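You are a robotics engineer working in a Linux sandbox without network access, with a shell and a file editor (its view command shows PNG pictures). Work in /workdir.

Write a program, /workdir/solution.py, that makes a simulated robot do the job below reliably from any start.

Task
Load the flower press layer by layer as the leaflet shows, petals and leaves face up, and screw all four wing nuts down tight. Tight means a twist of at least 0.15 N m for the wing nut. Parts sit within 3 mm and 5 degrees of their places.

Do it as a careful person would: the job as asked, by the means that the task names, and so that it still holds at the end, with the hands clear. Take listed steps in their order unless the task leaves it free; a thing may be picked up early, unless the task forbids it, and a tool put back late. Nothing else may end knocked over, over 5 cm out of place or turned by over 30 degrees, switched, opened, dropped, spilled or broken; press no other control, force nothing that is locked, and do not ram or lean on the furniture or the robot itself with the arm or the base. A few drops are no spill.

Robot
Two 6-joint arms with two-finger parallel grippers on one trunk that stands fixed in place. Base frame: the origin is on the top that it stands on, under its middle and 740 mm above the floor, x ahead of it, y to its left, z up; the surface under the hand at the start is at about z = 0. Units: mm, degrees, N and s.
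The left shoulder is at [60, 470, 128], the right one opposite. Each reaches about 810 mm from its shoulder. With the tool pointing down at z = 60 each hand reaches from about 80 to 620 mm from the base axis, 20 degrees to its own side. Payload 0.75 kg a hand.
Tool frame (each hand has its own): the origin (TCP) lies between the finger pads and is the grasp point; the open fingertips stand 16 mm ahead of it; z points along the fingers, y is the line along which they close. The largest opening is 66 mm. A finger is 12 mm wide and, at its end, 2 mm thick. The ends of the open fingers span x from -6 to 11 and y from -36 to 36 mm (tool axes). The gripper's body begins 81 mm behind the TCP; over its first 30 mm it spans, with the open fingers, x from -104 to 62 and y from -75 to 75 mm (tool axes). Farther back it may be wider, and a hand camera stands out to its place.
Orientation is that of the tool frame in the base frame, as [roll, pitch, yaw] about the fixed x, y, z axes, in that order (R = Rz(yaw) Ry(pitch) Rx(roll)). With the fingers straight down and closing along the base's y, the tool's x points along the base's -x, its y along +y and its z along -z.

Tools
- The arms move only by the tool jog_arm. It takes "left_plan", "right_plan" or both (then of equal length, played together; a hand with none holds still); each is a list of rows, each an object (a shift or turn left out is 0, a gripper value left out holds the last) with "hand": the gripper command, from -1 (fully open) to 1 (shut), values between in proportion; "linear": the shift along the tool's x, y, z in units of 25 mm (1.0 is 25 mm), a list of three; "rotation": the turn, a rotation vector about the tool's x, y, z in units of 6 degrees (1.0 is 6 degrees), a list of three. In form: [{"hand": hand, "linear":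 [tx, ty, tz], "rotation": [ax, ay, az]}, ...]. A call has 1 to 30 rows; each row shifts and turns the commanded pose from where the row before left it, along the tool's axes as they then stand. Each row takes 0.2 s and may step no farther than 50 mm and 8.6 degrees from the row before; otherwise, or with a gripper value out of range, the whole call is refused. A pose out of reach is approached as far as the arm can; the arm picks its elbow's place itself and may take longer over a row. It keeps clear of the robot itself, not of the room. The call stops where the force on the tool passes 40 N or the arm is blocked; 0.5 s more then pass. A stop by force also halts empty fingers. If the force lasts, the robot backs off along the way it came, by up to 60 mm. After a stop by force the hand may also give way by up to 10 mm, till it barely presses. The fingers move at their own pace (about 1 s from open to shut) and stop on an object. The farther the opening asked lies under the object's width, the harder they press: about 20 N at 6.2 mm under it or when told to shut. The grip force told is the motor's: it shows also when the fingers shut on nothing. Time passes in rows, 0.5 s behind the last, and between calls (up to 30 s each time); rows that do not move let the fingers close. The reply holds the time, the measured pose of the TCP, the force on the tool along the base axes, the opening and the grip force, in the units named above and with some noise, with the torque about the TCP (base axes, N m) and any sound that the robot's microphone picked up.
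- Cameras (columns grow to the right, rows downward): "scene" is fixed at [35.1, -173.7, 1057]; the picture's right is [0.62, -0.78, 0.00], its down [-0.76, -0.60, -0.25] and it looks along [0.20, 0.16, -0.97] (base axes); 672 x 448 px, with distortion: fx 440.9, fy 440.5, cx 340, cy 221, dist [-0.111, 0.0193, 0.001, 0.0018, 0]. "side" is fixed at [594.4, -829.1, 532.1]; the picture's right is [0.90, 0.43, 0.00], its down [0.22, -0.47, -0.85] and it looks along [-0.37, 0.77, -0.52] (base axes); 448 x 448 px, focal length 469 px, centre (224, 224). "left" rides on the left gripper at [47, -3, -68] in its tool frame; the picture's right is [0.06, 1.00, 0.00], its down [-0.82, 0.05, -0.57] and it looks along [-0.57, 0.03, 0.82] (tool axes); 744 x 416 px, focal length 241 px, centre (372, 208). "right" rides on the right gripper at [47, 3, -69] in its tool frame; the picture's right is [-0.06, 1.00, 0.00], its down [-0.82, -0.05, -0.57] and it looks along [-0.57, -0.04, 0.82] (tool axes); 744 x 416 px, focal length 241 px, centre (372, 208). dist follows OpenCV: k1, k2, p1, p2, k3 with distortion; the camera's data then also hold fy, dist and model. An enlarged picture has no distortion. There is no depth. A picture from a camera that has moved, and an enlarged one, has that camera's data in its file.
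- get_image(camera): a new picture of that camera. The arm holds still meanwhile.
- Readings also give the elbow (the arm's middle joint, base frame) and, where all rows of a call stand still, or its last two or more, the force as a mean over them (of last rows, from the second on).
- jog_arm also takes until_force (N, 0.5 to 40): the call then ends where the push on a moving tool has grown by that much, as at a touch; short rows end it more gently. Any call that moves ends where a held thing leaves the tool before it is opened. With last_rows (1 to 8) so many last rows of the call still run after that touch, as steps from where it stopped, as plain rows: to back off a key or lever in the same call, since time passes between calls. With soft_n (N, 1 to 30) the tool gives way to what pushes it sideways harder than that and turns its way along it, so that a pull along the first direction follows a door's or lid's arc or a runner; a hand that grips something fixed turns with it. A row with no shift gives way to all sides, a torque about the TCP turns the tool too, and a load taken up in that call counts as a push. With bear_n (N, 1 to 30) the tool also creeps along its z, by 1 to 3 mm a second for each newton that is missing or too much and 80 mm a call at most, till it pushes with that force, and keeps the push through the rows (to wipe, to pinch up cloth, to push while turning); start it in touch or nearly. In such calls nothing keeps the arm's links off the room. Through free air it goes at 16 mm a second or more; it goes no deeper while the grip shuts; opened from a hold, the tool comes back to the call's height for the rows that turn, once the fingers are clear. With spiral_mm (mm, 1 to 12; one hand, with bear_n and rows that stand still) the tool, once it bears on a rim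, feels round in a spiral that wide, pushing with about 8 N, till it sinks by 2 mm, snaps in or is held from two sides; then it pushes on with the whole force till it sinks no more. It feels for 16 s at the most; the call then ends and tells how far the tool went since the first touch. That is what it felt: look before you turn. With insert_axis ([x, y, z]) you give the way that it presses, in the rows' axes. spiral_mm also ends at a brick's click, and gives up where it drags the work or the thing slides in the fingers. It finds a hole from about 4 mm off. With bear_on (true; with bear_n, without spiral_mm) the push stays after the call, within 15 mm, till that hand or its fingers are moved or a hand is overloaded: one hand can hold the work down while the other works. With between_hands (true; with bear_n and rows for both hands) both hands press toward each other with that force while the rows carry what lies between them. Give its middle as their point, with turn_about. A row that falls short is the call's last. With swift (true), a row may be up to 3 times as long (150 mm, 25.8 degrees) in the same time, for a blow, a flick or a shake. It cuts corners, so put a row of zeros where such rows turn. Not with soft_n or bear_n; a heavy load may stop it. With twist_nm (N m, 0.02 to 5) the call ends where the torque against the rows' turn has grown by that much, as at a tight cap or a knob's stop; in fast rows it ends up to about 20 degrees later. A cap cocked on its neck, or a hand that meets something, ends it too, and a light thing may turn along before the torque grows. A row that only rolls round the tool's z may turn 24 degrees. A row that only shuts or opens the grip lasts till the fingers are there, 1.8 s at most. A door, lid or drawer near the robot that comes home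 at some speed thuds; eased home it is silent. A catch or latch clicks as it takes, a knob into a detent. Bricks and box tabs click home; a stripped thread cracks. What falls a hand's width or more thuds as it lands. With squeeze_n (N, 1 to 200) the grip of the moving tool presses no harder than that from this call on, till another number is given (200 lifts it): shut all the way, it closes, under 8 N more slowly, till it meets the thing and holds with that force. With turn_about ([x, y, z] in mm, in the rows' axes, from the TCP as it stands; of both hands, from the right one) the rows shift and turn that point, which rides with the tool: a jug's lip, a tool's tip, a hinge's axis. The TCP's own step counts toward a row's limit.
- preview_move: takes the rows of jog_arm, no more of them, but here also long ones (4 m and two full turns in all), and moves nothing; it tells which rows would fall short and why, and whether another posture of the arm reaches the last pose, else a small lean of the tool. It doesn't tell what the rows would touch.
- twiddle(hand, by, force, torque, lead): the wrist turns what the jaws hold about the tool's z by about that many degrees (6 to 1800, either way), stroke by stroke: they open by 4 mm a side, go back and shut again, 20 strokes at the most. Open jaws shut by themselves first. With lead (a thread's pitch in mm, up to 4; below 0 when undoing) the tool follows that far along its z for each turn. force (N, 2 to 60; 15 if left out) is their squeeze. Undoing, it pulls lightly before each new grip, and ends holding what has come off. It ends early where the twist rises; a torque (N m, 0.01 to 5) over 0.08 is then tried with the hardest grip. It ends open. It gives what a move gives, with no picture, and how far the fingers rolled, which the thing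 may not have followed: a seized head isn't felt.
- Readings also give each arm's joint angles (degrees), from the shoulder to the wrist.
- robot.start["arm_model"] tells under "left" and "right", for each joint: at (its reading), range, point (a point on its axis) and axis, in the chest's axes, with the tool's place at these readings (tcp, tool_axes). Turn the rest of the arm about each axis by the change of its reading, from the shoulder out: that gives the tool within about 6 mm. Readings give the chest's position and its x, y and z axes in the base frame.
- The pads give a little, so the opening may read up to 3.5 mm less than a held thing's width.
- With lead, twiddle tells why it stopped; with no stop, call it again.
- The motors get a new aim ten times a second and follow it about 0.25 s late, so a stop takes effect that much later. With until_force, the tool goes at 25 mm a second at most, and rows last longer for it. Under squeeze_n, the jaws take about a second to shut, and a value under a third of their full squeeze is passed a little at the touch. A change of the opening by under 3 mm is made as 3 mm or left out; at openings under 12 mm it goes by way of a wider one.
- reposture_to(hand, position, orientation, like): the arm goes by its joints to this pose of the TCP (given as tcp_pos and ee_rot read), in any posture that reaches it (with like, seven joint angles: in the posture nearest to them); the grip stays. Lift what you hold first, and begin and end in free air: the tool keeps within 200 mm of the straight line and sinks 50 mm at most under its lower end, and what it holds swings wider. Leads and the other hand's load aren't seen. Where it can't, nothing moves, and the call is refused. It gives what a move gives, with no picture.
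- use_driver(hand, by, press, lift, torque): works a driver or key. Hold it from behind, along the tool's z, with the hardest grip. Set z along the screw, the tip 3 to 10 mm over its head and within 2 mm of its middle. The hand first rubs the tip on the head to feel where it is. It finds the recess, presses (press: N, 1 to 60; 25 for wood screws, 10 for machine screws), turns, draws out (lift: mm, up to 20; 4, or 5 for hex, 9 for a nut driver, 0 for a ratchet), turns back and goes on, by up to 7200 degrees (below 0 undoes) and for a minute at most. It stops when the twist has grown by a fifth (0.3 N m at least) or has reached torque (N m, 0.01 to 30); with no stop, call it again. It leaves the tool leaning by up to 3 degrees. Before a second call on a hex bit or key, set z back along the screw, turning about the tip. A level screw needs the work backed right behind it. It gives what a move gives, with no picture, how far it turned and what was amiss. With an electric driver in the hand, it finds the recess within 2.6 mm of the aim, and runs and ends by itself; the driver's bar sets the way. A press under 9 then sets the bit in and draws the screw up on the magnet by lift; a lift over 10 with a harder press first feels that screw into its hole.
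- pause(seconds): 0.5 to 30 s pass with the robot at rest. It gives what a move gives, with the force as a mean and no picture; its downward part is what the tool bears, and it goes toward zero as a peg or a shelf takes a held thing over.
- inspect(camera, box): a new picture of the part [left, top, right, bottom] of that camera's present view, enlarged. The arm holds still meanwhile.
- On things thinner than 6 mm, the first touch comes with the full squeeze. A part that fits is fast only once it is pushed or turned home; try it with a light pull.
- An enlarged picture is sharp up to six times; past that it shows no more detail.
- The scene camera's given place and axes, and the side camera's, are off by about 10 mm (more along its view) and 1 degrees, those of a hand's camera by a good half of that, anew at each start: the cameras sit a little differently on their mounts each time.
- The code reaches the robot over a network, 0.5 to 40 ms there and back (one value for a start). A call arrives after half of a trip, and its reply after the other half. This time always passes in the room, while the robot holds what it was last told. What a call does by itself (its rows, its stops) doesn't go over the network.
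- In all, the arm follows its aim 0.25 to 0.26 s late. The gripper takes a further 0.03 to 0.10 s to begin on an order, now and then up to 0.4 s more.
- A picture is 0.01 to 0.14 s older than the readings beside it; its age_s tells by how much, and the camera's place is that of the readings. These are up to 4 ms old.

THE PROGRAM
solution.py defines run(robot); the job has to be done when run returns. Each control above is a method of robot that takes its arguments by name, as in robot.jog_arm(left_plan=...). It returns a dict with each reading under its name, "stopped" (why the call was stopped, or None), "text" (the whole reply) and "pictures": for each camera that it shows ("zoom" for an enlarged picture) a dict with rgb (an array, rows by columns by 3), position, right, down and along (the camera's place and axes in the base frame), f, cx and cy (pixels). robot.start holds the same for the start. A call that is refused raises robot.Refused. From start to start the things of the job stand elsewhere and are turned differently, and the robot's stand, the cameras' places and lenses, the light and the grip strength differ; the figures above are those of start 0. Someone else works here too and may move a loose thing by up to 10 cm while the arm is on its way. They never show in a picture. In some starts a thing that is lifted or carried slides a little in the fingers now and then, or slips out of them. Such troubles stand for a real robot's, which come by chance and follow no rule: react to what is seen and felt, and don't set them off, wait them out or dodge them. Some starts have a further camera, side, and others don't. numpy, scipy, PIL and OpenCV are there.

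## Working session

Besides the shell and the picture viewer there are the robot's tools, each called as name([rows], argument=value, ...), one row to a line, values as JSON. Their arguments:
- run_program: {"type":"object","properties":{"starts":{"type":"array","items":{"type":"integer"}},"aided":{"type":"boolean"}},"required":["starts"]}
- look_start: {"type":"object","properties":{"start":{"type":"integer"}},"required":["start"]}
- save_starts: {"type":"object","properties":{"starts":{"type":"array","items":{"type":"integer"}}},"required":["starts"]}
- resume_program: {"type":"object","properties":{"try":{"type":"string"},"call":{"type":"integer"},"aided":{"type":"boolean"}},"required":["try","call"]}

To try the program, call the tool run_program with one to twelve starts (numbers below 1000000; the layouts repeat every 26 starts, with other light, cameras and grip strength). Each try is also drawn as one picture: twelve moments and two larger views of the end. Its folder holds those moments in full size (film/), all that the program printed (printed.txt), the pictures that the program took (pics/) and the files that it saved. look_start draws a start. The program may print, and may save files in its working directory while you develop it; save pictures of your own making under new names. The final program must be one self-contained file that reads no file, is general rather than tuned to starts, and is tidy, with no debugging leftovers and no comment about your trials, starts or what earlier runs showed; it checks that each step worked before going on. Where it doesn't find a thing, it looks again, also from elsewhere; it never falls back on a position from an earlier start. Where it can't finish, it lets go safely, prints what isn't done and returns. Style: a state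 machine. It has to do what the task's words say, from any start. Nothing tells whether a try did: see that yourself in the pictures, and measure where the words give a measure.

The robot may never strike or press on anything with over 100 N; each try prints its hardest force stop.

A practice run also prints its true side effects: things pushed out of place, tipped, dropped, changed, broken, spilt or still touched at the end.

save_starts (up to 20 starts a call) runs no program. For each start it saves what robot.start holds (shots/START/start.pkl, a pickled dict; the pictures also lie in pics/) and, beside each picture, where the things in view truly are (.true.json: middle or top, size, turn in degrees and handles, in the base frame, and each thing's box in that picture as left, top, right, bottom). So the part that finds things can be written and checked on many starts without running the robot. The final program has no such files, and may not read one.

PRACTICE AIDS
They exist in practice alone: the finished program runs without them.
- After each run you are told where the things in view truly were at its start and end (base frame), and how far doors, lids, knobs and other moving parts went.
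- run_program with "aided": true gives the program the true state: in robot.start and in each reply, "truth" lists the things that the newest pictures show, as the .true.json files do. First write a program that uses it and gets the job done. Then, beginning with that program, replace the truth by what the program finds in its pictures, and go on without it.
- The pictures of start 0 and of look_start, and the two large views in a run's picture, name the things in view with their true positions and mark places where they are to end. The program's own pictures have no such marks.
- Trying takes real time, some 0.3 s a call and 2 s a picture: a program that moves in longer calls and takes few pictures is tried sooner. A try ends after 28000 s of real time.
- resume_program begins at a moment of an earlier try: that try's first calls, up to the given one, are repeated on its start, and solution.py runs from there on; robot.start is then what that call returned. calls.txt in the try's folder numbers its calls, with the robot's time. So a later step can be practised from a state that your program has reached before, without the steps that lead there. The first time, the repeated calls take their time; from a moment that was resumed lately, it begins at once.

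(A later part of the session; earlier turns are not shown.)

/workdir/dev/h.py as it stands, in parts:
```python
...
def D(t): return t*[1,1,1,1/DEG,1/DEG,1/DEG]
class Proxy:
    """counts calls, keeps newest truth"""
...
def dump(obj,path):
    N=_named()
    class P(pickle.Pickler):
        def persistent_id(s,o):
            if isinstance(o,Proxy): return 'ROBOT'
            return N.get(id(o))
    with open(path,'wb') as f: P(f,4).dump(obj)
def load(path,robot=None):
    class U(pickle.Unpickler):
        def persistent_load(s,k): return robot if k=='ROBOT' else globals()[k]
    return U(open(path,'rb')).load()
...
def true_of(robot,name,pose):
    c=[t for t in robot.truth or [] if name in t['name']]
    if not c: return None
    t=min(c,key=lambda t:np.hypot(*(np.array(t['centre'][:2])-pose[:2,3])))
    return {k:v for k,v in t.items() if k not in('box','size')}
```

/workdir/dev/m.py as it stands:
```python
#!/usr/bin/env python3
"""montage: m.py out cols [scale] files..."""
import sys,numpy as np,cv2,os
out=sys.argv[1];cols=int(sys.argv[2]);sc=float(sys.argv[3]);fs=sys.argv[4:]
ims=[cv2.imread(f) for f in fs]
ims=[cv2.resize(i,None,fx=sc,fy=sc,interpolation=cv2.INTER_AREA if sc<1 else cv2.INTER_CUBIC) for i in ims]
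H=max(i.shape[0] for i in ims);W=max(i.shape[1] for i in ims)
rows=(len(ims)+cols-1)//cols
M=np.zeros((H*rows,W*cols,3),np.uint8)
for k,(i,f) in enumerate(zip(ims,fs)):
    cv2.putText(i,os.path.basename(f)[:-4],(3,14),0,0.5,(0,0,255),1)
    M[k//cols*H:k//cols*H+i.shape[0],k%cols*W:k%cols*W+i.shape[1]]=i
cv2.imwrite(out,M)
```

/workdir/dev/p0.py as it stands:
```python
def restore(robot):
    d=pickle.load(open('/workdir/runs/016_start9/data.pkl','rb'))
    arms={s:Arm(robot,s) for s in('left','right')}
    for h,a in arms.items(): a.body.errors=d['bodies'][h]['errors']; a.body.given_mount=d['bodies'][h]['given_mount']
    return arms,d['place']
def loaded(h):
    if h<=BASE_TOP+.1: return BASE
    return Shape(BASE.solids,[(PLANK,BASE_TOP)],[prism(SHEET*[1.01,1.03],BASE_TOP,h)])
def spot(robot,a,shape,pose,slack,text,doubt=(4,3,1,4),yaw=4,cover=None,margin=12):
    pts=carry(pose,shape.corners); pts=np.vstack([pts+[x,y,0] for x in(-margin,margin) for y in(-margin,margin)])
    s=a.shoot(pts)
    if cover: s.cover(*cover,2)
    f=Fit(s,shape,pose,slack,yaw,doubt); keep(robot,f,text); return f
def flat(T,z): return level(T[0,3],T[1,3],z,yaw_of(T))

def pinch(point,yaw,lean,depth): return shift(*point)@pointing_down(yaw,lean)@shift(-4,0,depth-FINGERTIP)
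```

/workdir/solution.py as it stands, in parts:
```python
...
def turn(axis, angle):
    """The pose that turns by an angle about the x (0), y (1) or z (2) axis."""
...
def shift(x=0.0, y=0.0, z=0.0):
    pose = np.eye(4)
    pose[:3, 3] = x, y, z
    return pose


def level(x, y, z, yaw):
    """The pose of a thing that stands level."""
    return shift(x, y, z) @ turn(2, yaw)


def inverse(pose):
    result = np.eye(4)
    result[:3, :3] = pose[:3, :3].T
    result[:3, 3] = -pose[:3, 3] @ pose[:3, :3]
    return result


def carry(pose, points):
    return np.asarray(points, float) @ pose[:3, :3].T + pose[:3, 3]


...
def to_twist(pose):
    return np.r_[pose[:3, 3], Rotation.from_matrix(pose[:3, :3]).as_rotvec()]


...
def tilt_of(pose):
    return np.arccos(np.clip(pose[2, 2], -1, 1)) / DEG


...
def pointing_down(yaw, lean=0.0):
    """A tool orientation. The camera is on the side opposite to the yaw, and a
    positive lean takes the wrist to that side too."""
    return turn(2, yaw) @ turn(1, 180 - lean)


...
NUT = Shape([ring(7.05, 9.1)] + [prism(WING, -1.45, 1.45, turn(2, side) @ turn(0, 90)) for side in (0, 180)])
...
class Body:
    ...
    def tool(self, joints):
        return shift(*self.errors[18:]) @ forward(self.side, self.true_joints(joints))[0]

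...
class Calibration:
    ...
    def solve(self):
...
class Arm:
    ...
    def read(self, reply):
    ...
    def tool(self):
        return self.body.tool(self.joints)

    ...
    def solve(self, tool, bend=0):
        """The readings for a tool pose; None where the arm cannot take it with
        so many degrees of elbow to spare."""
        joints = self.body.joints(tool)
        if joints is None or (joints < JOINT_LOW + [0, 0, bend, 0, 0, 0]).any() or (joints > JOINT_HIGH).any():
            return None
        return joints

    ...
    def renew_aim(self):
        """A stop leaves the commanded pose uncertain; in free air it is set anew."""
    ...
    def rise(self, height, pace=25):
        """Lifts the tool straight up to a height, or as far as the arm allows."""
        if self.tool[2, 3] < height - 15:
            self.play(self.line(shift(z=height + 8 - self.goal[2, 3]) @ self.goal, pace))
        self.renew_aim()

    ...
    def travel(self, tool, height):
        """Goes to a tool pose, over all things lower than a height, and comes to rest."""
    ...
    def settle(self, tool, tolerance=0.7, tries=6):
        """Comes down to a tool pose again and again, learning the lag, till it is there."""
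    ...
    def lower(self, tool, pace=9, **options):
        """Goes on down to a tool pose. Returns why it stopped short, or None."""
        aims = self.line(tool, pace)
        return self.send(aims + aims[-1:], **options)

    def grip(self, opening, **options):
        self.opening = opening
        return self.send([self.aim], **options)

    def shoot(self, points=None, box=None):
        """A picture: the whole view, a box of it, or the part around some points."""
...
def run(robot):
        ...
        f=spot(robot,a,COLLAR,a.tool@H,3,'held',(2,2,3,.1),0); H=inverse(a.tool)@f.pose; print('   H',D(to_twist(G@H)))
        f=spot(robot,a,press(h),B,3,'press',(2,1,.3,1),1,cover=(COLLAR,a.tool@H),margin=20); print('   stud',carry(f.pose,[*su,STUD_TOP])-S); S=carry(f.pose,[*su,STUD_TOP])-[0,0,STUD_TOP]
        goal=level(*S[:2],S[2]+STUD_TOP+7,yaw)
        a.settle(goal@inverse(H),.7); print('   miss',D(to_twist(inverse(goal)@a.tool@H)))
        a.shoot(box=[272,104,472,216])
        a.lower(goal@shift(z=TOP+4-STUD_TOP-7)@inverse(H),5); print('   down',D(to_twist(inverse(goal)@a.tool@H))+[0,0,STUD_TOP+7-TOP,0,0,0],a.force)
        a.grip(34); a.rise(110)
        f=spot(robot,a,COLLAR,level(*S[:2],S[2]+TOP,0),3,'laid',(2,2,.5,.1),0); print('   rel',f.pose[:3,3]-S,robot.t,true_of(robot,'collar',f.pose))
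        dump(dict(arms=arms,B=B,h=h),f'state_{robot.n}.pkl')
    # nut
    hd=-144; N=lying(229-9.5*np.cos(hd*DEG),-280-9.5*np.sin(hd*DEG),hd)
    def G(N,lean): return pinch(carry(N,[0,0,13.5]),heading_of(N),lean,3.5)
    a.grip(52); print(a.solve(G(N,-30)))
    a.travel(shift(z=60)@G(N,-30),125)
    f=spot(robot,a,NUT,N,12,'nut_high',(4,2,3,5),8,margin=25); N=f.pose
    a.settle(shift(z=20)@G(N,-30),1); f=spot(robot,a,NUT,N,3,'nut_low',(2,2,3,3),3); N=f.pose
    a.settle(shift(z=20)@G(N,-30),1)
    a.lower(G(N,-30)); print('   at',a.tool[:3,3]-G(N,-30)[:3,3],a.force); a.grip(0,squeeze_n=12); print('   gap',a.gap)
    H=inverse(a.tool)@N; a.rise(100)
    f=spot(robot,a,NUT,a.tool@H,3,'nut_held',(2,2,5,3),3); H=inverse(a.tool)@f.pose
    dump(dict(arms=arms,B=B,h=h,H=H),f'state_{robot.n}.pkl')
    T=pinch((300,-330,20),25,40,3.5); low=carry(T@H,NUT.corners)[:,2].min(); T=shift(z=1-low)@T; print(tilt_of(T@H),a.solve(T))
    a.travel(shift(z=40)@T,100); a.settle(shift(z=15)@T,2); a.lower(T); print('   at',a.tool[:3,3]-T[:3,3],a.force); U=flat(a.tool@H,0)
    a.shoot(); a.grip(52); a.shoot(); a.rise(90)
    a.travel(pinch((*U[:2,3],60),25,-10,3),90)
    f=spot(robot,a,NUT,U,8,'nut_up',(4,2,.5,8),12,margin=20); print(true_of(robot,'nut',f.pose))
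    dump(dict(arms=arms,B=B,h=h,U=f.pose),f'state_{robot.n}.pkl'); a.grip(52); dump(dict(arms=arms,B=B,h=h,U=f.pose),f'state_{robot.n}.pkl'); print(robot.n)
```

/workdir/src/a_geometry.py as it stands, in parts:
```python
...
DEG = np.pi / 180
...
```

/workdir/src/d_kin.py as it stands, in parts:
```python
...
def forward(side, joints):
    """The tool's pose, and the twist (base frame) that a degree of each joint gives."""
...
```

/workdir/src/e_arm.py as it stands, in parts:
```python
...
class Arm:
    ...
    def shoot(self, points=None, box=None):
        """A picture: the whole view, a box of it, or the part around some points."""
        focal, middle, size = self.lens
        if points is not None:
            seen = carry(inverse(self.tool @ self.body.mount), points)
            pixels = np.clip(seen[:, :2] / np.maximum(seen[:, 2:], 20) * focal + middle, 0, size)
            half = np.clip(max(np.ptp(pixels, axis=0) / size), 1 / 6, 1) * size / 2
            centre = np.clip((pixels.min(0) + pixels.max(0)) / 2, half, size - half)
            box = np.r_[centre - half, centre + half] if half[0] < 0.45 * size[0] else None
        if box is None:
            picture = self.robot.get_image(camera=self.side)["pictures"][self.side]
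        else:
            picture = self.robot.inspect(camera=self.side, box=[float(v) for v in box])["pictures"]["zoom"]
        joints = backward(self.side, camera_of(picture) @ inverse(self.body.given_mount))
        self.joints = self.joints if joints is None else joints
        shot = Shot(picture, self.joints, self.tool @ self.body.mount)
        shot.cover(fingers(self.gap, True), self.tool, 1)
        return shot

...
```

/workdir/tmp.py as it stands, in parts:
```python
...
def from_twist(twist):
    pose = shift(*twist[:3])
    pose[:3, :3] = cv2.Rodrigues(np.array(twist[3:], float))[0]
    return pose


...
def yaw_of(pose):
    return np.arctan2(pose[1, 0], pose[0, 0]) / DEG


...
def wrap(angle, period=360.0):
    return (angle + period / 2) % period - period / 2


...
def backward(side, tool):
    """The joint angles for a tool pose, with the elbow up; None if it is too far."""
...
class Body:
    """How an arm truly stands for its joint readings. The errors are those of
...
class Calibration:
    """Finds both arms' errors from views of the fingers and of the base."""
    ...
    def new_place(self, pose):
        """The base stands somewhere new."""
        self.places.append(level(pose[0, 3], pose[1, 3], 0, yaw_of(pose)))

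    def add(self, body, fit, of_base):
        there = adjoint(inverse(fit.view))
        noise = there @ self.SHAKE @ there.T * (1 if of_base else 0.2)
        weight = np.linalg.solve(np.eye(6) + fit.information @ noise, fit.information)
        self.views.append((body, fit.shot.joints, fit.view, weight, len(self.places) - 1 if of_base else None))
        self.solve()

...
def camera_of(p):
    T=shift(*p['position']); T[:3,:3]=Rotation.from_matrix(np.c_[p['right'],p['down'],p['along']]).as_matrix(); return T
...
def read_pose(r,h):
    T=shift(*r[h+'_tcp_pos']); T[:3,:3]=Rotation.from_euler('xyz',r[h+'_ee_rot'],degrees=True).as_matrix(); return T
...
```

resume_program(try="020_start9", call=339, aided=true)

```text
start 9: the program crashed; ended at 816 s after 116 calls; force stops 1, the hardest at 40 N; side effects: none; picture: runs/021_start9/film.png
truly, at the start (base frame, mm): press base middle [279.0, -42.0, 37.0], turned 86.0 degrees; press card middle [237.0, 100.0, 18.0], turned 7.0 degrees; blotter middle [398.0, 215.0, 17.0], turned 7.0 degrees; press card middle [224.0, 189.0, 18.0], turned 8.0 degrees; blotter middle [372.0, 393.0, 17.0], turned 10.0 degrees; press card middle [211.0, 278.0, 18.0], turned 10.0 degrees; blotter middle [411.0, 125.0, 17.0], turned 10.0 degrees; press card middle [198.0, 367.0, 18.0], turned 7.0 degrees; press pad middle [385.0, 304.0, 19.0], turned 8.0 degrees; top board middle [456.0, -251.0, 19.0], turned -74.0 degrees; collar middle [96.0, -283.0, 5.0], turned 150.0 degrees; collar middle [418.0, 23.0, 5.0], turned -57.0 degrees; collar middle [269.0, -362.0, 5.0], turned -107.0 degrees; collar middle [485.0, -392.0, 5.0], turned 99.0 degrees; wing nut middle [438.0, -73.0, 7.0], turned 159.0 degrees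; wing nut middle [339.0, -213.0, 7.0], turned -79.0 degrees
truly, at the end (base frame, mm): press base middle [279.0, -44.0, 37.0], turned 87.0 degrees; press card middle [277.0, -43.0, 23.0], turned 86.0 degrees; press card middle [278.0, -44.0, 28.0], turned 87.0 degrees; blotter middle [277.0, -44.0, 31.0], turned -93.0 degrees; blotter middle [279.0, -45.0, 35.0], turned -94.0 degrees; press card middle [276.0, -45.0, 38.0], turned 89.0 degrees; press pad middle [278.0, -44.0, 42.0], turned -93.0 degrees; top board middle [279.0, -44.0, 63.0], turned 87.0 degrees; collar middle [309.0, 16.0, 61.0], turned 45.0 degrees; collar middle [254.0, 20.0, 61.0], turned -38.0 degrees; collar middle [240.0, -100.0, 65.0], turned -107.0 degrees; collar middle [302.0, -107.0, 61.0], turned 146.0 degrees; wing nut middle [438.0, -73.0, 7.0], turned 159.0 degrees; wing nut middle [339.0, -213.0, 7.0], turned -79.0 degrees; wing nut middle [229.0, -280.0, 7.0], turned -54.0 degrees; wing nut middle [49.0, -300.0, 7.0], turned -100.0 degrees
 29.    -8.18 139.23  -3.74  49.49  -1.97] [-0.22 -2.94 -0.96  1.81  1.53 -1.51]
  [403] low s=0.92 n=298 (268.1 -358.6 0.9 y27.3 t0.2)
   shot [ 0.25  0.4  19.62] [ 29.09  -8.21 139.23  -3.69  49.59  -1.87]
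   off [ 0.25  0.12 18.74]
   at [-0.09  1.    2.03] [1.7 0.4 3.8]
   gap 16.9
  [409] held s=0.99 n=200 (243.7 -95.3 135.0 y63.8 t2.5)
   H [ 1.58 -0.15 -0.88 -0.12  0.16 -0.17]
  [410] press s=0.68 n=303 (271.5 -39.6 -0.0 y87.2 t0.2)
   stud [-1.33 -0.73 73.54]
   miss [ 0.46  0.28  0.17  0.08  0.19 -0.02]
   down [ 1.23  0.38  8.89 -0.13 -0.71 -0.05] [0.4 1.7 9.8]
  [420] laid s=0.53 n=292 (237.6 -97.9 57.6 y-0.0 t0.1)
   rel [-2.9   2.11 57.5 ] 756.3 {'name': 'collar', 'centre': [240.0, -100.0, 65.0], 'yaw': -107.0, 'tilt': 90, 'foot_top_z': [52.0, 78.0]}
[11.28 25.49 96.12 -3.9  59.34 -2.71]
  [425] high s=0.87 n=195 (485.0 -386.7 1.4 y10.4 t0.1)
   settled [ 0.26  0.67 17.21] [12.05 24.13 94.61 -3.92 62.3  -1.73] [-0.19 -1.63 -0.96  2.26  1.38 -1.08]
  [432] low s=0.96 n=334 (485.0 -386.5 1.8 y10.4 t0.5)
   shot [ 0.16  0.89 17.57] [12.06 24.09 94.59 -3.87 62.37 -1.73]
   off [ 0.27  0.6  15.75]
   at [-0.45  1.15  1.82] [1.9 0.6 3.2]
   gap 17.5
  [438] held s=0.99 n=204 (298.7 -98.3 127.7 y56.9 t1.4)
   H [ 1.23 -0.17 -1.17 -0.35  0.26 -0.25]
  [439] press s=0.88 n=318 (273.8 -39.7 -0.2 y87.3 t0.1)
   stud [ 1.08 -0.56 73.36]
   miss [-0.16 -0.66  2.24  0.02 -0.02 -0.1 ]
   down [-0.06 -0.67  4.28 -0.16 -0.04  0.07] [ 1.  -0.4  3. ]
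  [447] laid s=0.93 n=286 (298.1 -102.4 56.3 y-0.0 t0.2)
   rel [-0.74  0.37 56.35] 800.4 {'name': 'collar', 'centre': [302.0, -107.0, 61.0], 'yaw': 146.0, 'tilt': 0, 'foot_top_z': [56.0, 65.0]}
[  59.01  -15.87  160.33  -60.48   14.24 -107.46]
  [453] nut_high s=0.89 n=120 (233.5 -272.2 6.5 y-53.1 t90.1)
Traceback (most recent call last):
  File "solution.py", line 771, in run
    a.settle(shift(z=20)@G(N,-30),1); f=spot(robot,a,NUT,N,3,'nut_low',(2,2,3,3),3); N=f.pose
    ~~~~~~~~^^^^^^^^^^^^^^^^^^^^^^^^
  File "solution.py", line 634, in settle
    self.play([joints - self.lag + lift * share for share in self.APPROACH])
    ~~~~~~~~~^^^^^^^^^^^^^^^^^^^^^^^^^^^^^^^^^^^^^^^^^^^^^^^^^^^^^^^^^^^^^^^
  File "solution.py", line 570, in play
    raise Trouble(stopped)
<run_path>.Trouble: the arm fell short
```

```bash
cd /workdir; head -50 runs/021_start9/printed.txt | cut -c1-200; O=runs/021_start9/ov; ls $O | tr '\n' ' '; ls runs/021_start9/*.pkl; grep -n . runs/021_start9/calls.txt | tail -4; python3 dev/m.py v/a.png 3 0.6 $(ls $O/*press.jpg) $(ls $O/*laid.jpg) $O/*nut_high.jpg
```

```text
[  81.    -13.76  149.94   -3.9    44.78 -102.59]
  [343] high s=0.84 n=202 (91.5 -281.2 0.3 y180.0 t0.1)
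   settled [-0.26  0.62 18.62] [  82.58  -17.17  148.05   -3.99   49.88 -101.19] [ 0.52 -3.13 -1.25 -1.45  1.97  1.23]
  [348] low s=0.97 n=344 (92.0 -280.9 0.7 y-180.0 t0.3)
   shot [-2.84  0.07 18.79] [  83.4   -17.31  148.13   -4.09   50.05 -100.33]
   off [ 3.27  0.19 18.06]
   settled [ 0.33 -0.75 18.77] [  82.18  -17.3   147.93   -3.93   50.44 -101.15] [ 0.41 -3.33 -1.28 -1.48  2.31  1.38]
  [350] low s=0.97 n=341 (91.8 -281.4 0.7 y180.0 t0.3)
   shot [-2.38 -1.93 18.61] [  82.91  -17.52  148.17   -3.89   50.53 -100.45]
   off [ 2.19  1.43 18.66]
   at [-0.59  0.42  0.45] [0.8 1.7 4.7]
   gap 17.5
  [356] held s=1.00 n=205 (302.4 23.4 128.0 y64.2 t1.1)
   H [-1.97 -0.15  0.45 -0.2   0.18  0.26]
  [357] press s=0.98 n=216 (273.8 -40.1 0.1 y87.3 t0.1)
   stud [ 0.35 -0.89 73.79]
   miss [-0.18 -0.17  2.04  0.15  0.07 -0.01]
   down [-1.16 -0.87  1.32  0.04  0.06 -0.13] [0.8 2.  2. ]
  [366] laid s=0.91 n=285 (304.5 20.7 56.6 y0.0 t0.2)
   rel [-0.14  0.02 56.72] 672.7 {'name': 'collar', 'centre': [310.0, 16.0, 61.0], 'yaw': 45.0, 'tilt': 0, 'foot_top_z': [56.0, 65.0]}
[54.75 45.91 61.51 -3.95 53.5  -2.83]
  [370] high s=0.88 n=230 (412.5 28.0 0.4 y54.0 t0.1)
   settled [-0.88  0.02 18.67] [55.59 44.53 60.47 -4.26 55.63 -2.14] [ 0.18 -2.3  -1.08  0.23  1.27 -0.23]
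  [375] low s=0.95 n=297 (412.2 27.8 0.9 y54.0 t0.2)
   shot [-1.82  0.79 19.13] [55.7  44.61 60.21 -4.23 55.94 -2.07]
   off [-0.11  1.83 18.27]
   settled [ 0.42  0.71 19.39] [55.54 44.9  59.39 -4.25 56.67 -1.89] [ 0.18 -2.17 -1.61  0.26  1.69 -0.22]
  [377] low s=0.94 n=292 (412.2 27.9 0.8 y54.0 t0.1)
   shot [-0.66  1.46 19.73] [55.65 44.94 59.22 -4.21 56.88 -1.81]
   off [ 0.74  1.35 19.75]
   at [-0.06  0.3  -0.12] [1.2 1.9 3.1]
   gap 17.3
  [383] held s=0.99 n=223 (248.6 27.9 130.4 y69.4 t2.6)
   H [ 1.   -0.12 -0.02  0.02 -1.21  0.13]
  [384] press s=0.88 n=145 (273.6 -40.0 -0.2 y87.4 t0.2)
   stud [ 0.16 -1.08 73.46]
   miss [-0.47 -0.09  0.86  0.   -0.22 -0.14]
   down [ 0.2  -0.86  4.23 -0.01  0.36  0.04] [0.4 1.3 3.7]
  [394] laid s=0.88 n=305 (247.5 23.2 56.7 y0.0 t0.3)
   rel [-1.03 -0.31 57.08] 714.9 {'name': 'collar', 'centre': [254.0, 20.0, 60.0], 'yaw': -38.0, 'tilt': 0, 'foot_top_z': [56.0, 65.0]}
[ 28.38  -4.92 140.76  -3.9   45.12  -2.54]
  [399] high s=0.82 n=168 (268.0 -358.8 0.5 y27.3 t0.1)
   settled [ 0.73  0.07 19.46] [ 29.    -8.18 139.23  -3.74  49.49  -1.97] [-0.22 -2.94 -0.96  1.81  1.53 -1.51]
  [403] low s=0.92 n=298 (268.1 -358.6 0.9 y27.3 t0.2)
   shot [ 0.25  0.4  19.62] [ 29.09  -8.21 139.23  -3.69  49.59  -1.87]
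   off [ 0.25  0.12 18.74]
   at [-0.09  1.    2.03] [1.7 0.4 3.8]
   gap 16.9
  [409] held s=0.99 n=200 (243.7 -95.3 135.0 y63.8 t2.5)
   H [ 1.58 -0.15 -0.88 -0.12  0.16 -0.17]
0343_high.jpg 0348_low.jpg 0350_low.jpg 0356_held.jpg 0357_press.jpg 0366_laid.jpg 0370_high.jpg 0375_low.jpg 0377_low.jpg 0383_held.jpg 0384_press.jpg 0394_laid.jpg 0399_high.jpg 0403_low.jpg 0409_held.jpg 0410_press.jpg 0420_laid.jpg 0425_high.jpg 0432_low.jpg 0438_held.jpg 0439_press.jpg 0447_laid.jpg 0453_nut_high.jpg runs/021_start9/state_366.pkl
runs/021_start9/state_394.pkl
runs/021_start9/state_420.pkl
runs/021_start9/state_447.pkl
452:452 812.9 s jog_arm
453:453 812.9 s inspect
454:454 814.8 s jog_arm
455:455 816.4 s jog_arm
```

View /workdir/v/a.png

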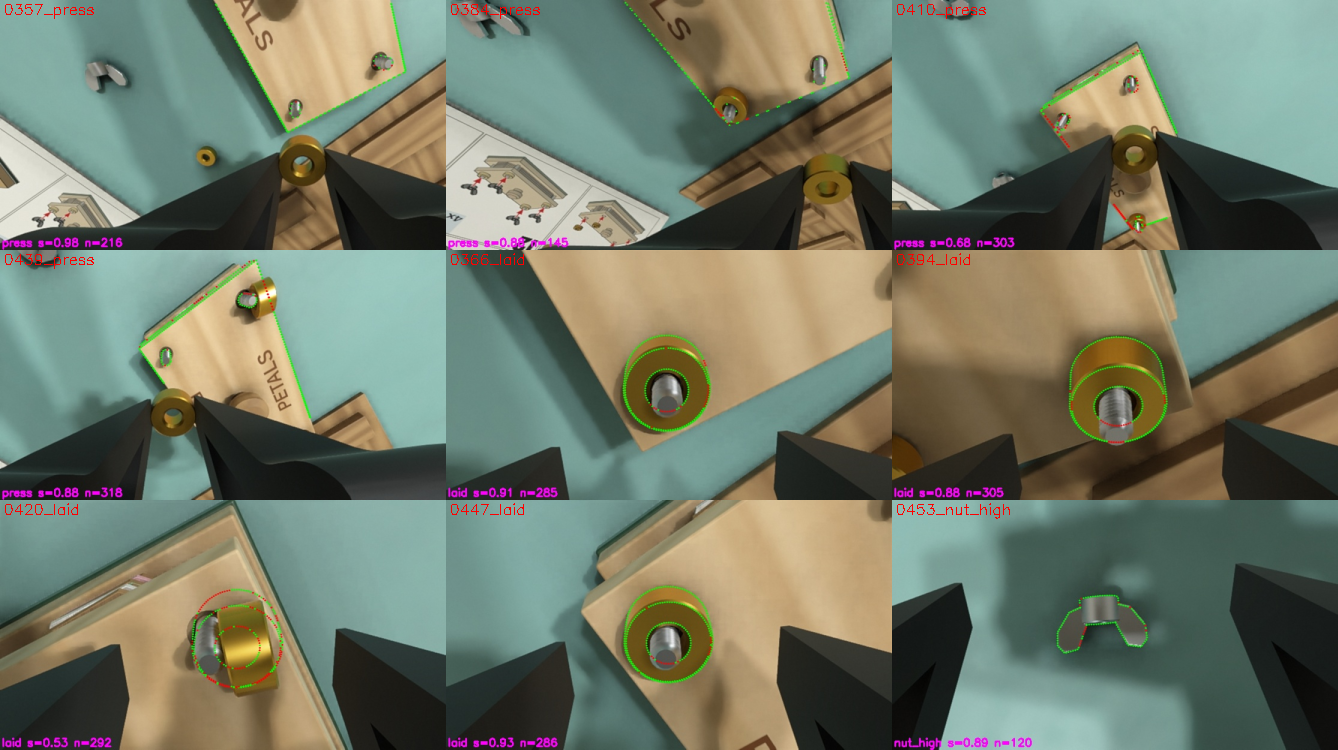

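```bash
cd /workdir; sed -n '344,352p' runs/021_start9/calls.txt; cat > dev/p4.py <<'E'
def lying(x,y,heading): return level(x,y,7.05,heading)@turn(2,90)@turn(0,90)
def heading_of(T): return np.degrees(np.arctan2(T[1,2],T[0,2]))
def run(robot):
    robot=Proxy(robot,447); st=load('/workdir/runs/021_start9/state_447.pkl',robot); arms,B,h=st['arms'],st['B'],st['h']; a=arms['right']
    TOP=h+12.5
    a.grip(52)
    T=level(92,-281,40,180)@pointing_down(0); a.travel(shift(z=40)@T,125)
    for rep in range(2):
        a.settle(T,1); print('settled',a.joints,a.lag,robot.t)
        for i in range(2): a.shoot(box=[272,104,472,216]); print('shot   ',a.joints)
        for i in range(3): a.read(robot.pause(seconds=.5)); print('pause  ',a.joints,robot.t)
        a.shoot(box=[272,104,472,216]); print('shot   ',a.joints)
        a.aim_known=False; a.aim=a.joints-a.lag; a.renew_aim(); print('renewed',a.joints-a.aim)
    hd=-144; N=lying(233.5,-272.2,hd)
    def G(N,lean,flip=0): return pinch(carry(N,[0,0,13.5]),heading_of(N)+flip,lean,3.5)
    def pick(N,lean,flip):
        a.travel(shift(z=60)@G(N,lean,flip),125); print(a.joints)
        f=spot(robot,a,NUT,N,8,'nut_high',(4,2,3,5),8,margin=25); N=f.pose
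        a.settle(shift(z=20)@G(N,lean,flip),1); f=spot(robot,a,NUT,N,3,'nut_low',(2,2,3,3),3); N=f.pose; print(N[:3,:3].T)
        a.lower(G(N,lean,flip)); print('   at',a.tool[:3,3]-G(N,lean,flip)[:3,3],a.force); a.grip(0,squeeze_n=12); print('   gap',a.gap)
        H=inverse(a.tool)@N; a.rise(80)
        f=spot(robot,a,NUT,a.tool@H,3,'nut_held',(2,2,5,3),3); print('   dH',D(to_twist(inverse(a.tool@H)@f.pose))); return inverse(a.tool)@f.pose
    def put(T,H):
        low=carry(T@H,NUT.corners)[:,2].min(); T=shift(z=.5-low)@T; print(tilt_of(T@H),a.solve(T))
        a.travel(shift(z=40)@T,90); a.settle(shift(z=15)@T,2); a.lower(T); print('   at',a.tool[:3,3]-T[:3,3],a.force); U=a.tool@H
        a.shoot(); a.grip(52); a.shoot(); a.rise(90); return U
    H=pick(N,0,180)
    N=put(pinch((380,-400,10),102,0,3.5),H); N=lying(*N[:2,3],heading_of(N))
    H=pick(N,-30,0)
    U=flat(put(pinch((380,-400,20),-78,40,3.5),H),0)
    a.travel(pinch((*U[:2,3],60),-78,0,3),90)
    f=spot(robot,a,NUT,U,8,'nut_up',(4,2,.5,8),12,margin=20); print(true_of(robot,'nut',f.pose))
    a.grip(52); dump(dict(arms=arms,B=B,h=h,U=f.pose),f'state_{robot.n}.pkl'); print(robot.n)
E
cat src/[a-e]_*.py dev/h.py dev/p0.py dev/p4.py > solution.py
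```

```text
344 636.4 s jog_arm
345 638.7 s jog_arm
346 641.0 s jog_arm
347 643.4 s jog_arm
348 643.4 s inspect
349 645.7 s jog_arm
350 645.8 s inspect
351 647.5 s jog_arm
352 649.8 s jog_arm
```

resume_program(try="021_start9", call=447, aided=true)

```text
start 9: the program crashed; ended at 856 s after 36 calls; force stops 0; side effects: none; picture: runs/022_start9/film.png
truly, at the start (base frame, mm): press base middle [279.0, -42.0, 37.0], turned 86.0 degrees; press card middle [237.0, 100.0, 18.0], turned 7.0 degrees; blotter middle [398.0, 215.0, 17.0], turned 7.0 degrees; press card middle [224.0, 189.0, 18.0], turned 8.0 degrees; blotter middle [372.0, 393.0, 17.0], turned 10.0 degrees; press card middle [211.0, 278.0, 18.0], turned 10.0 degrees; blotter middle [411.0, 125.0, 17.0], turned 10.0 degrees; press card middle [198.0, 367.0, 18.0], turned 7.0 degrees; press pad middle [385.0, 304.0, 19.0], turned 8.0 degrees; top board middle [456.0, -251.0, 19.0], turned -74.0 degrees; collar middle [96.0, -283.0, 5.0], turned 150.0 degrees; collar middle [418.0, 23.0, 5.0], turned -57.0 degrees; collar middle [269.0, -362.0, 5.0], turned -107.0 degrees; collar middle [485.0, -392.0, 5.0], turned 99.0 degrees; wing nut middle [438.0, -73.0, 7.0], turned 159.0 degrees; wing nut middle [339.0, -213.0, 7.0], turned -79.0 degrees
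truly, at the end (base frame, mm): press base middle [279.0, -44.0, 37.0], turned 87.0 degrees; press card middle [277.0, -43.0, 23.0], turned 86.0 degrees; press card middle [278.0, -44.0, 28.0], turned 87.0 degrees; top board middle [279.0, -44.0, 63.0], turned 87.0 degrees; collar middle [310.0, 16.0, 61.0], turned 34.0 degrees; collar middle [254.0, 20.0, 61.0], turned -38.0 degrees; collar middle [237.0, -101.0, 65.0], turned -105.0 degrees; collar middle [303.0, -107.0, 61.0], turned 146.0 degrees; wing nut middle [438.0, -73.0, 7.0], turned 159.0 degrees; wing nut middle [339.0, -213.0, 7.0], turned -79.0 degrees; wing nut middle [241.0, -261.0, 7.0], turned -17.0 degrees; wing nut middle [49.0, -300.0, 7.0], turned -100.0 degrees; slat board middle [305.0, 246.0, 8.0], turned -82.0 degrees
settled [  81.01  -18.08  147.38   -3.95   51.49 -102.57] [ 0.31 -3.35 -1.15 -1.41  2.04  1.22] 821.4
shot    [  81.77  -18.23  147.55   -3.99   51.62 -101.75]
shot    [  81.77  -18.23  147.55   -3.99   51.62 -101.76]
pause   [  81.03  -18.02  147.38   -3.99   51.52 -102.53] 822.5
pause   [  81.02  -18.04  147.42   -3.99   51.5  -102.54] 823.5
pause   [  81.    -18.02  147.53   -3.99   51.38 -102.54] 824.5
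shot    [  81.79  -18.19  147.64   -4.     51.57 -101.74]
renewed [-0.1  -0.21 -0.01 -0.31  0.12  0.32]
settled [  81.24  -17.13  147.75   -4.     50.6  -102.14] [ 0.34  0.12  0.04 -0.37 -0.1   0.8 ] 832.3
shot    [  81.95  -17.33  147.86   -3.99   50.86 -101.44]
shot    [  81.95  -17.33  147.86   -3.99   50.86 -101.43]
pause   [  81.16  -17.09  147.73   -3.91   50.69 -102.29] 833.4
pause   [  81.18  -17.08  147.77   -3.91   50.64 -102.26] 834.4
pause   [  81.17  -17.1   147.82   -3.91   50.62 -102.26] 835.4
shot    [  81.93  -17.29  147.95   -4.     50.81 -101.45]
renewed [-0.27  0.32 -0.11  0.07 -0.12 -0.1 ]
[ 50.16 -11.41 132.01  -3.9   59.88  10.63]
  [478] nut_high s=0.88 n=121 (235.2 -270.5 7.4 y-53.0 t89.7)
  [480] nut_low s=0.94 n=209 (235.0 -270.5 7.2 y-53.2 t90.4)
[[ 0.6  -0.8  -0.  ]
 [-0.   -0.01  1.  ]
 [-0.8  -0.6  -0.01]]
   at [ 0.25 -0.01 -0.6 ] [0.7 2.2 4.7]
   gap 32.1
   [483] jog_arm stopped: stopped in row 5 (right hand): the held thing left the tool; the commanded pose is now the measured one
Traceback (most recent call last):
  File "solution.py", line 757, in run
    H=pick(N,0,180)
  File "solution.py", line 751, in pick
    H=inverse(a.tool)@N; a.rise(80)
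                         ~~~~~~^^^^
  File "solution.py", line 600, in rise
    self.play(self.line(shift(z=height + 8 - self.goal[2, 3]) @ self.goal, pace))
    ~~~~~~~~~^^^^^^^^^^^^^^^^^^^^^^^^^^^^^^^^^^^^^^^^^^^^^^^^^^^^^^^^^^^^^^^^^^^^
  File "solution.py", line 570, in play
    raise Trouble(stopped)
<run_path>.Trouble: stopped in row 5 (right hand): the held thing left the tool; the commanded pose is now the measured one
```

```bash
cd /workdir; ls runs/*/log.pkl; cat > dev/f5.py <<'E'
for run in sorted(glob.glob('runs/*/log.pkl')):
    L=pickle.load(open(run,'rb'))
    if run==sorted(glob.glob('runs/*/log.pkl'))[0]: print([ (e['kind'],list(e.keys())) for e in L[:4]])
    for side in('left','right'):
        R=[]
        for e in L:
            r=e.get('r') or e.get('reply') or e
            if isinstance(r,dict) and side+'_tcp_pos' in r:
                T=read_pose(r,side); q=np.delete(r[side+'_joint angles'],2); F=forward(side,q)[0]
                R.append(np.r_[T[:3,3]-F[:3,3],Rotation.from_matrix(T[:3,:3]@F[:3,:3].T).as_rotvec()/DEG])
        if R: print(run,side,len(R),np.mean(R,0),np.std(R,0))
E
cat src/[abcd]_*.py dev/ov.py dev/f5.py > tmp.py; python3 tmp.py; python3 - <<'E'
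import pickle,numpy as np
np.set_printoptions(precision=2,suppress=True,linewidth=200)
import sys
src=''.join(open(f'/workdir/{f}').read() for f in('src/a_geometry.py','src/b_things.py','src/c_shot.py','src/d_kin.py','dev/ov.py'))
exec(src)
for s in range(12):
    r=pickle.load(open(f'/workdir/shots/{s}/start.pkl','rb'))
    for side in('left','right'):
        T=read_pose(r,side); q=np.delete(r[side+'_joint angles'],2); F=forward(side,q)[0]; C=camera_of(r['pictures'][side])
        print(s,side,T[:3,3]-F[:3,3],(inverse(T)@C)[:3,3],(inverse(F)@C)[:3,3],r['chest position'])
E
```

```text
runs/006_start0/log.pkl
runs/006_start8/log.pkl
runs/006_start9/log.pkl
runs/007_start0/log.pkl
runs/008_start0/log.pkl
runs/008_start8/log.pkl
runs/009_start0/log.pkl
runs/012_start0/log.pkl
runs/013_start0/log.pkl
[('jog', ['stopped', 't', 'left_tcp_pos', 'left_ee_rot', 'left_wrist_force', 'left_torque', 'left_finger_gap', 'left_grip_force', 'left_joint angles', 'left_elbow', 'right_tcp_pos', 'right_ee_rot', 'right_wrist_force', 'right_torque', 'right_finger_gap', 'right_grip_force', 'right_joint angles', 'right_elbow', 'chest position', 'chest axes', 'truth', "left joints allow a turn about the tool's z of", 'kind', 'cmd', 'hand']), ('jog', ['stopped', 't', 'left_tcp_pos', 'left_ee_rot', 'left_wrist_force', 'left_torque', 'left_finger_gap', 'left_grip_force', 'left_joint angles', 'left_elbow', 'right_tcp_pos', 'right_ee_rot', 'right_wrist_force', 'right_torque', 'right_finger_gap', 'right_grip_force', 'right_joint angles', 'right_elbow', 'chest position', 'chest axes', 'truth', "left joints allow a turn about the tool's z of", "right joints allow a turn about the tool's z of", 'kind', 'cmd', 'hand']), ('pic', ['stopped', 't', 'left_tcp_pos', 'left_ee_rot', 'left_wrist_force', 'left_torque',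 'left_finger_gap', 'left_grip_force', 'left_joint angles', 'left_elbow', 'right_tcp_pos', 'right_ee_rot', 'right_wrist_force', 'right_torque', 'right_finger_gap', 'right_grip_force', 'right_joint angles', 'right_elbow', 'chest position', 'chest axes', 'truth', "left joints allow a turn about the tool's z of", "right joints allow a turn about the tool's z of", 'taken', 'kind', 'cmd', 'cam', 'tag', 'pic', 'file']), ('jog', ['stopped', 't', 'left_tcp_pos', 'left_ee_rot', 'left_wrist_force', 'left_torque', 'left_finger_gap', 'left_grip_force', 'left_joint angles', 'left_elbow', 'right_tcp_pos', 'right_ee_rot', 'right_wrist_force', 'right_torque', 'right_finger_gap', 'right_grip_force', 'right_joint angles', 'right_elbow', 'chest position', 'chest axes', 'truth', "left joints allow a turn about the tool's z of", "right joints allow a turn about the tool's z of", 'taken', 'left_mean force', 'right_mean force', 'kind', 'cmd', 'hand'])]
runs/006_start0/log.pkl left 229 [-0.34  0.26 -0.01 -0.01 -0.03  0.05] [0.24 0.19 0.35 0.05 0.06 0.05]
runs/006_start0/log.pkl right 229 [-0.25 -0.19 -0.08  0.01 -0.03 -0.05] [0.24 0.24 0.31 0.05 0.06 0.05]
runs/006_start8/log.pkl left 229 [-0.15  0.13  0.05 -0.02 -0.05  0.04] [0.25 0.27 0.33 0.04 0.06 0.05]
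runs/006_start8/log.pkl right 229 [-0.24 -0.19 -0.05  0.03 -0.04 -0.04] [0.22 0.24 0.29 0.06 0.05 0.04]
runs/006_start9/log.pkl left 229 [-0.28  0.19  0.04 -0.01 -0.02  0.05] [0.19 0.22 0.29 0.04 0.05 0.03]
runs/006_start9/log.pkl right 229 [-0.29 -0.21  0.04  0.01 -0.03 -0.05] [0.24 0.21 0.26 0.05 0.05 0.05]
runs/007_start0/log.pkl left 579 [-0.32  0.2  -0.57 -0.01 -0.    0.04] [0.05 0.07 0.16 0.01 0.03 0.05]
runs/007_start0/log.pkl right 579 [-0.23 -0.33  0.08 -0.   -0.04 -0.04] [0.24 0.22 0.27 0.05 0.05 0.05]
runs/008_start0/log.pkl left 226 [-0.32  0.09 -0.29 -0.01 -0.01  0.03] [0.08 0.07 0.14 0.01 0.04 0.05]
runs/008_start0/log.pkl right 226 [-0.14 -0.37  0.17  0.   -0.05 -0.04] [0.29 0.22 0.28 0.05 0.04 0.05]
runs/008_start8/log.pkl left 226 [-0.3  -0.04 -0.02 -0.03 -0.07  0.06] [0.21 0.12 0.21 0.02 0.05 0.04]
runs/008_start8/log.pkl right 226 [-0.13 -0.35  0.15  0.   -0.05 -0.05] [0.26 0.21 0.3  0.05 0.05 0.05]
runs/009_start0/log.pkl left 73 [-0.37 -0.05 -0.39 -0.02 -0.03  0.01] [0.14 0.1  0.18 0.02 0.05 0.04]
runs/009_start0/log.pkl right 73 [-0.18 -0.22  0.09  0.04 -0.02 -0.03] [0.28 0.26 0.26 0.05 0.06 0.05]
0 left [-0.36  0.34  0.41] [ 47.18  -3.36 -67.87] [ 47.61  -3.02 -68.24] [0.1, 0.1, 128.1]
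0 right [-0.53 -0.32  0.14] [ 47.47   2.25 -68.4 ] [ 48.05   1.91 -68.5 ] [0.1, 0.1, 128.1]
1 left [-0.46 -0.13  0.65] [ 46.41  -2.65 -67.76] [ 47.02  -2.67 -68.32] [0.0, 0.0, 128.1]
1 right [-0.44 -0.62  0.18] [ 45.67   2.52 -68.32] [ 46.11   1.97 -68.48] [0.0, 0.0, 128.1]
2 left [-0.1   0.28 -0.04] [ 47.11  -2.83 -67.86] [ 47.2   -2.58 -67.83] [-0.2, 0.0, 128.1]
2 right [ 0.13 -0.82  0.24] [ 46.28   3.13 -68.24] [ 46.2    2.35 -68.45] [-0.2, 0.0, 128.1]
3 left [-0.2   0.11  0.31] [ 47.49  -3.12 -67.75] [ 47.82  -2.99 -67.97] [0.0, -0.1, 128.1]
3 right [-0.2  -0.46  0.38] [ 48.13   2.15 -68.24] [ 48.48   1.79 -68.51] [0.0, -0.1, 128.1]
4 left [ 0.03  0.01 -0.01] [ 47.12  -3.09 -67.85] [ 47.21  -3.12 -67.76] [-0.1, 0.0, 127.8]
4 right [ 0.29 -0.45  0.04] [ 48.11   1.71 -68.23] [ 47.87   1.4  -68.23] [-0.1, 0.0, 127.8]
5 left [-0.64  0.57  0.04] [ 46.9   -3.23 -67.86] [ 47.51  -2.68 -67.9 ] [-0.0, -0.0, 128.0]
5 right [ 0.   -0.53  0.58] [ 47.39   1.21 -68.11] [ 47.46   0.7  -68.64] [-0.0, -0.0, 128.0]
6 left [ 0.05  0.32 -0.1 ] [ 47.3   -2.33 -67.84] [ 47.3   -2.05 -67.69] [0.0, 0.1, 128.1]
6 right [ 0.1  -0.66  0.2 ] [ 46.84   4.11 -68.12] [ 46.85   3.49 -68.24] [0.0, 0.1, 128.1]
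7 left [-0.85  0.08  0.3 ] [ 46.38  -2.53 -67.53] [ 47.33  -2.47 -67.75] [0.1, -0.0, 128.0]
7 right [ 0.05 -0.64  0.32] [ 46.     3.01 -68.17] [ 46.02   2.51 -68.43] [0.1, -0.0, 128.0]
8 left [-0.33  0.4   0.03] [ 47.38  -3.13 -67.83] [ 47.8   -2.74 -67.79] [-0.1, 0.1, 128.1]
8 right [ 0.17 -0.29  0.02] [ 47.9    3.42 -67.96] [ 47.75   3.22 -67.96] [-0.1, 0.1, 128.1]
9 left [-0.04  0.09 -0.13] [ 47.19  -2.93 -67.84] [ 47.28  -2.88 -67.68] [0.1, 0.0, 127.8]
9 right [-0.37 -0.45 -0.26] [ 48.28   2.64 -68.02] [ 48.66   2.28 -67.74] [0.1, 0.0, 127.8]
10 left [-0.1   0.49 -0.38] [ 47.18  -3.11 -68.13] [ 47.25  -2.79 -67.76] [0.1, 0.0, 128.0]
10 right [-0.4  -0.23 -0.33] [ 47.41   1.93 -68.63] [ 47.9    1.72 -68.23] [0.1, 0.0, 128.0]
11 left [-0.17  0.44  0.14] [ 47.19  -3.03 -67.75] [ 47.45  -2.59 -67.82] [0.0, 0.1, 128.0]
11 right [-0.07 -0.33  0.62] [ 47.99   2.52 -68.03] [ 48.28   2.12 -68.5 ] [0.0, 0.1, 128.0]Traceback (most recent call last):
  File "/workdir/tmp.py", line 528, in <module>
    r=e.get('r') or e.get('reply') or e
      ^^^^^
AttributeError: 'tuple' object has no attribute 'get'
```

```bash
cd /workdir; cat > dev/f5.py <<'E'
from scipy.optimize import least_squares
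for run in sorted(glob.glob('runs/*/log.pkl'))[:7]:
    L=pickle.load(open(run,'rb'))
    for side in('left','right'):
        X=[(read_pose(e,side),camera_of(e['pic'])) for e in L if e['kind']=='pic' and e['cam']==side]
        if len(X)<5: continue
        M=inverse(X[0][0])@X[0][1]
        def res(p,use):
            b=from_twist(p[6:]*use); return np.concatenate([to_twist(inverse(b@T@M@from_twist(p[:6]))@C)*[1,1,1,200,200,200] for T,C in X])
        out=[]
        for use in([0]*6,[1,1,1,0,0,0],[1]*6):
            r=least_squares(lambda p:np.r_[res(p,np.array(use)),p[6:]*.01],np.zeros(12)); out.append((round(float(r.fun[:-6].std()),2),D(r.x[6:])))
        print(run,side,len(X),'yawspread',round(np.ptp([wrap(yaw_of(T)-180) for T,C in X])),*out)
E
cat src/[abcd]_*.py dev/ov.py dev/f5.py > tmp.py; python3 tmp.py; python3 dev/m.py v/a.png 2 0.9 $(ls runs/022_start9/ov/*) $(ls runs/022_start9/film/* | tail -2)
```

```text
runs/006_start0/log.pkl left 58 yawspread 167 (0.15, array([0., 0., 0., 0., 0., 0.])) (0.13, array([-0.1 , -0.25, -0.64,  0.  ,  0.  ,  0.  ])) (0.13, array([-0.01, -0.2 , -0.73,  0.01, -0.02, -0.  ]))
runs/006_start0/log.pkl right 58 yawspread 191 (0.31, array([0., 0., 0., 0., 0., 0.])) (0.14, array([-0.65, -0.54, -0.21,  0.  ,  0.  ,  0.  ])) (0.13, array([-0.6 , -0.41, -0.19,  0.03, -0.01, -0.  ]))
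runs/006_start8/log.pkl left 58 yawspread 220 (0.22, array([0., 0., 0., 0., 0., 0.])) (0.17, array([-0.3 ,  0.11, -0.62,  0.  ,  0.  ,  0.  ])) (0.15, array([-0.44, -0.11, -0.51, -0.04,  0.04,  0.01]))
runs/006_start8/log.pkl right 58 yawspread 191 (0.4, array([0., 0., 0., 0., 0., 0.])) (0.16, array([-0.86,  0.79, -0.12,  0.  ,  0.  ,  0.  ])) (0.15, array([-0.91,  0.63, -0.12, -0.04,  0.01, -0.  ]))
runs/006_start9/log.pkl left 58 yawspread 179 (0.18, array([0., 0., 0., 0., 0., 0.])) (0.14, array([-0.22, -0.26, -0.81,  0.  ,  0.  ,  0.  ])) (0.13, array([-0.21, -0.46, -0.85, -0.01,  0.01,  0.03]))
runs/006_start9/log.pkl right 58 yawspread 191 (0.45, array([0., 0., 0., 0., 0., 0.])) (0.13, array([-1.29, -0.39, -0.28,  0.  ,  0.  ,  0.  ])) (0.13, array([-1.26, -0.42, -0.33, -0.02, -0.01, -0.01]))
runs/009_start0/log.pkl right 18 yawspread 180 (0.31, array([0., 0., 0., 0., 0., 0.])) (0.12, array([-0.71, -0.55, -0.2 ,  0.  ,  0.  ,  0.  ])) (0.12, array([-0.69, -0.47, -0.11,  0.01,  0.01, -0.01]))
```

View /workdir/v/a.png

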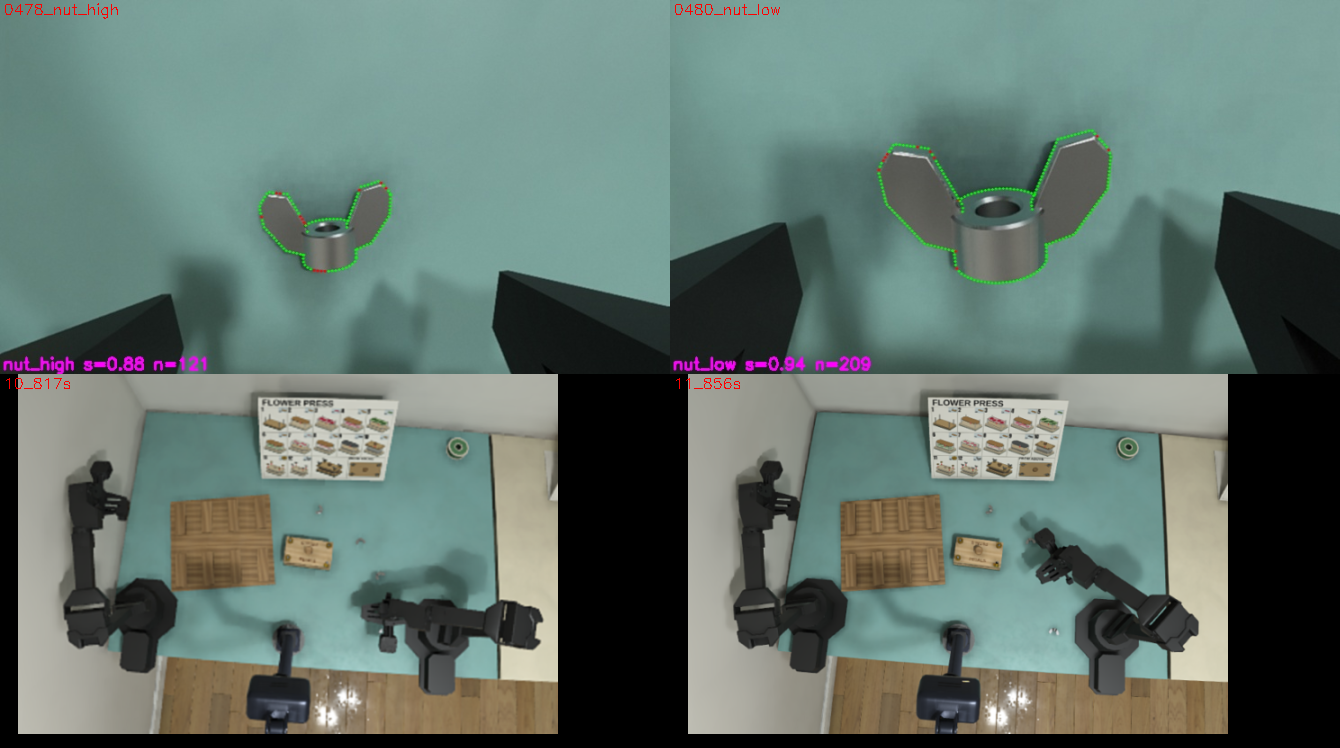

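```bash
cd /workdir; python3 - <<'E'
s=open('src/e_arm.py').read()
s=s.replace('''        joints = backward(self.side, camera_of(picture) @ inverse(self.body.given_mount))
        self.joints = self.joints if joints is None else joints
''','')
open('src/e_arm.py','w').write(s)
E
cat > dev/f6.py <<'E'
class O: pass
def obj(d):
    o=O(); o.__dict__.update(d); return o
d=pickle.load(open('runs/016_start9/data.pkl','rb'))
for use in(0,1):
    bias={'left':np.array([-.22,-.26,-.81])*use,'right':np.array([-1.29,-.39,-.28])*use}
    r=pickle.load(open('shots/9/start.pkl','rb')); bodies={}
    for h in bias: bodies[h]=Body(h,d['bodies'][h]['given_mount'])
    cal=Calibration(list(bodies.values())); cal.new_place(d['place'])
    def fix(f,h):
        f=obj(f); f.shot=obj(f.shot); M=bodies[h].given_mount; C=forward(h,f.shot.joints)[0]@M
        T0=read_pose(r,h); M2=inverse(shift(*bias[h])@T0)@T0@M
        f.shot.joints=backward(h,shift(*-bias[h])@C@inverse(M2)); return f
    for f,h in zip(d['finger'],bias): cal.add(bodies[h],fix(f,h),False)
    for f in d['base']:
        if f['score']>.75: cal.add(bodies[f['side']],fix(f,f['side']),True)
    print(np.round(cal.misfits,1),sum(cal.misfits),cal.places[0][:2,3]); [print(b.errors) for b in bodies.values()]
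pickle.dump({h:b.errors for h,b in bodies.items()},open('v/cal9.pkl','wb'))
E
cat src/[abcd]_*.py dev/ov.py dev/f6.py > tmp.py; python3 tmp.py
```

```text
[14.4  8.4  2.   1.8  4.   1.7  4.3  3.9  0.7  5.   0.8  3.9  3.3  1.8 14.6] 70.57820509614669 [273.93 -39.17]
[-0.59  0.32 -0.04  0.    3.42  2.53  0.   -0.01 -0.06 -0.41 -0.24 -0.   -0.08  4.45  3.8  -0.01 -0.   -0.01 -0.    2.11  0.3 ]
[-0.61 -0.48  0.54  3.9  -1.05  2.99  0.    0.02  0.05 -0.16  0.2   0.   -1.83  2.25  3.18  0.01 -0.    0.01  0.   -2.11  0.44]
[15.4 12.8  1.7  2.1  3.5  1.9  3.8  4.5  1.1  4.6  0.5  5.6  0.9  2.7 26.2] 87.47566186780654 [275.29 -39.24]
[-0.69  0.47 -0.18  0.    3.41  2.6   0.   -0.08  0.02 -0.28 -0.06 -0.   -0.08  4.46  3.78 -0.01 -0.   -0.01  0.    1.93  0.5 ]
[-0.64 -0.6   0.63  3.88 -1.    2.86  0.    0.11 -0.04 -0.35  0.03  0.   -1.98  2.3   3.47  0.01 -0.    0.01 -0.   -1.93  0.72]
```

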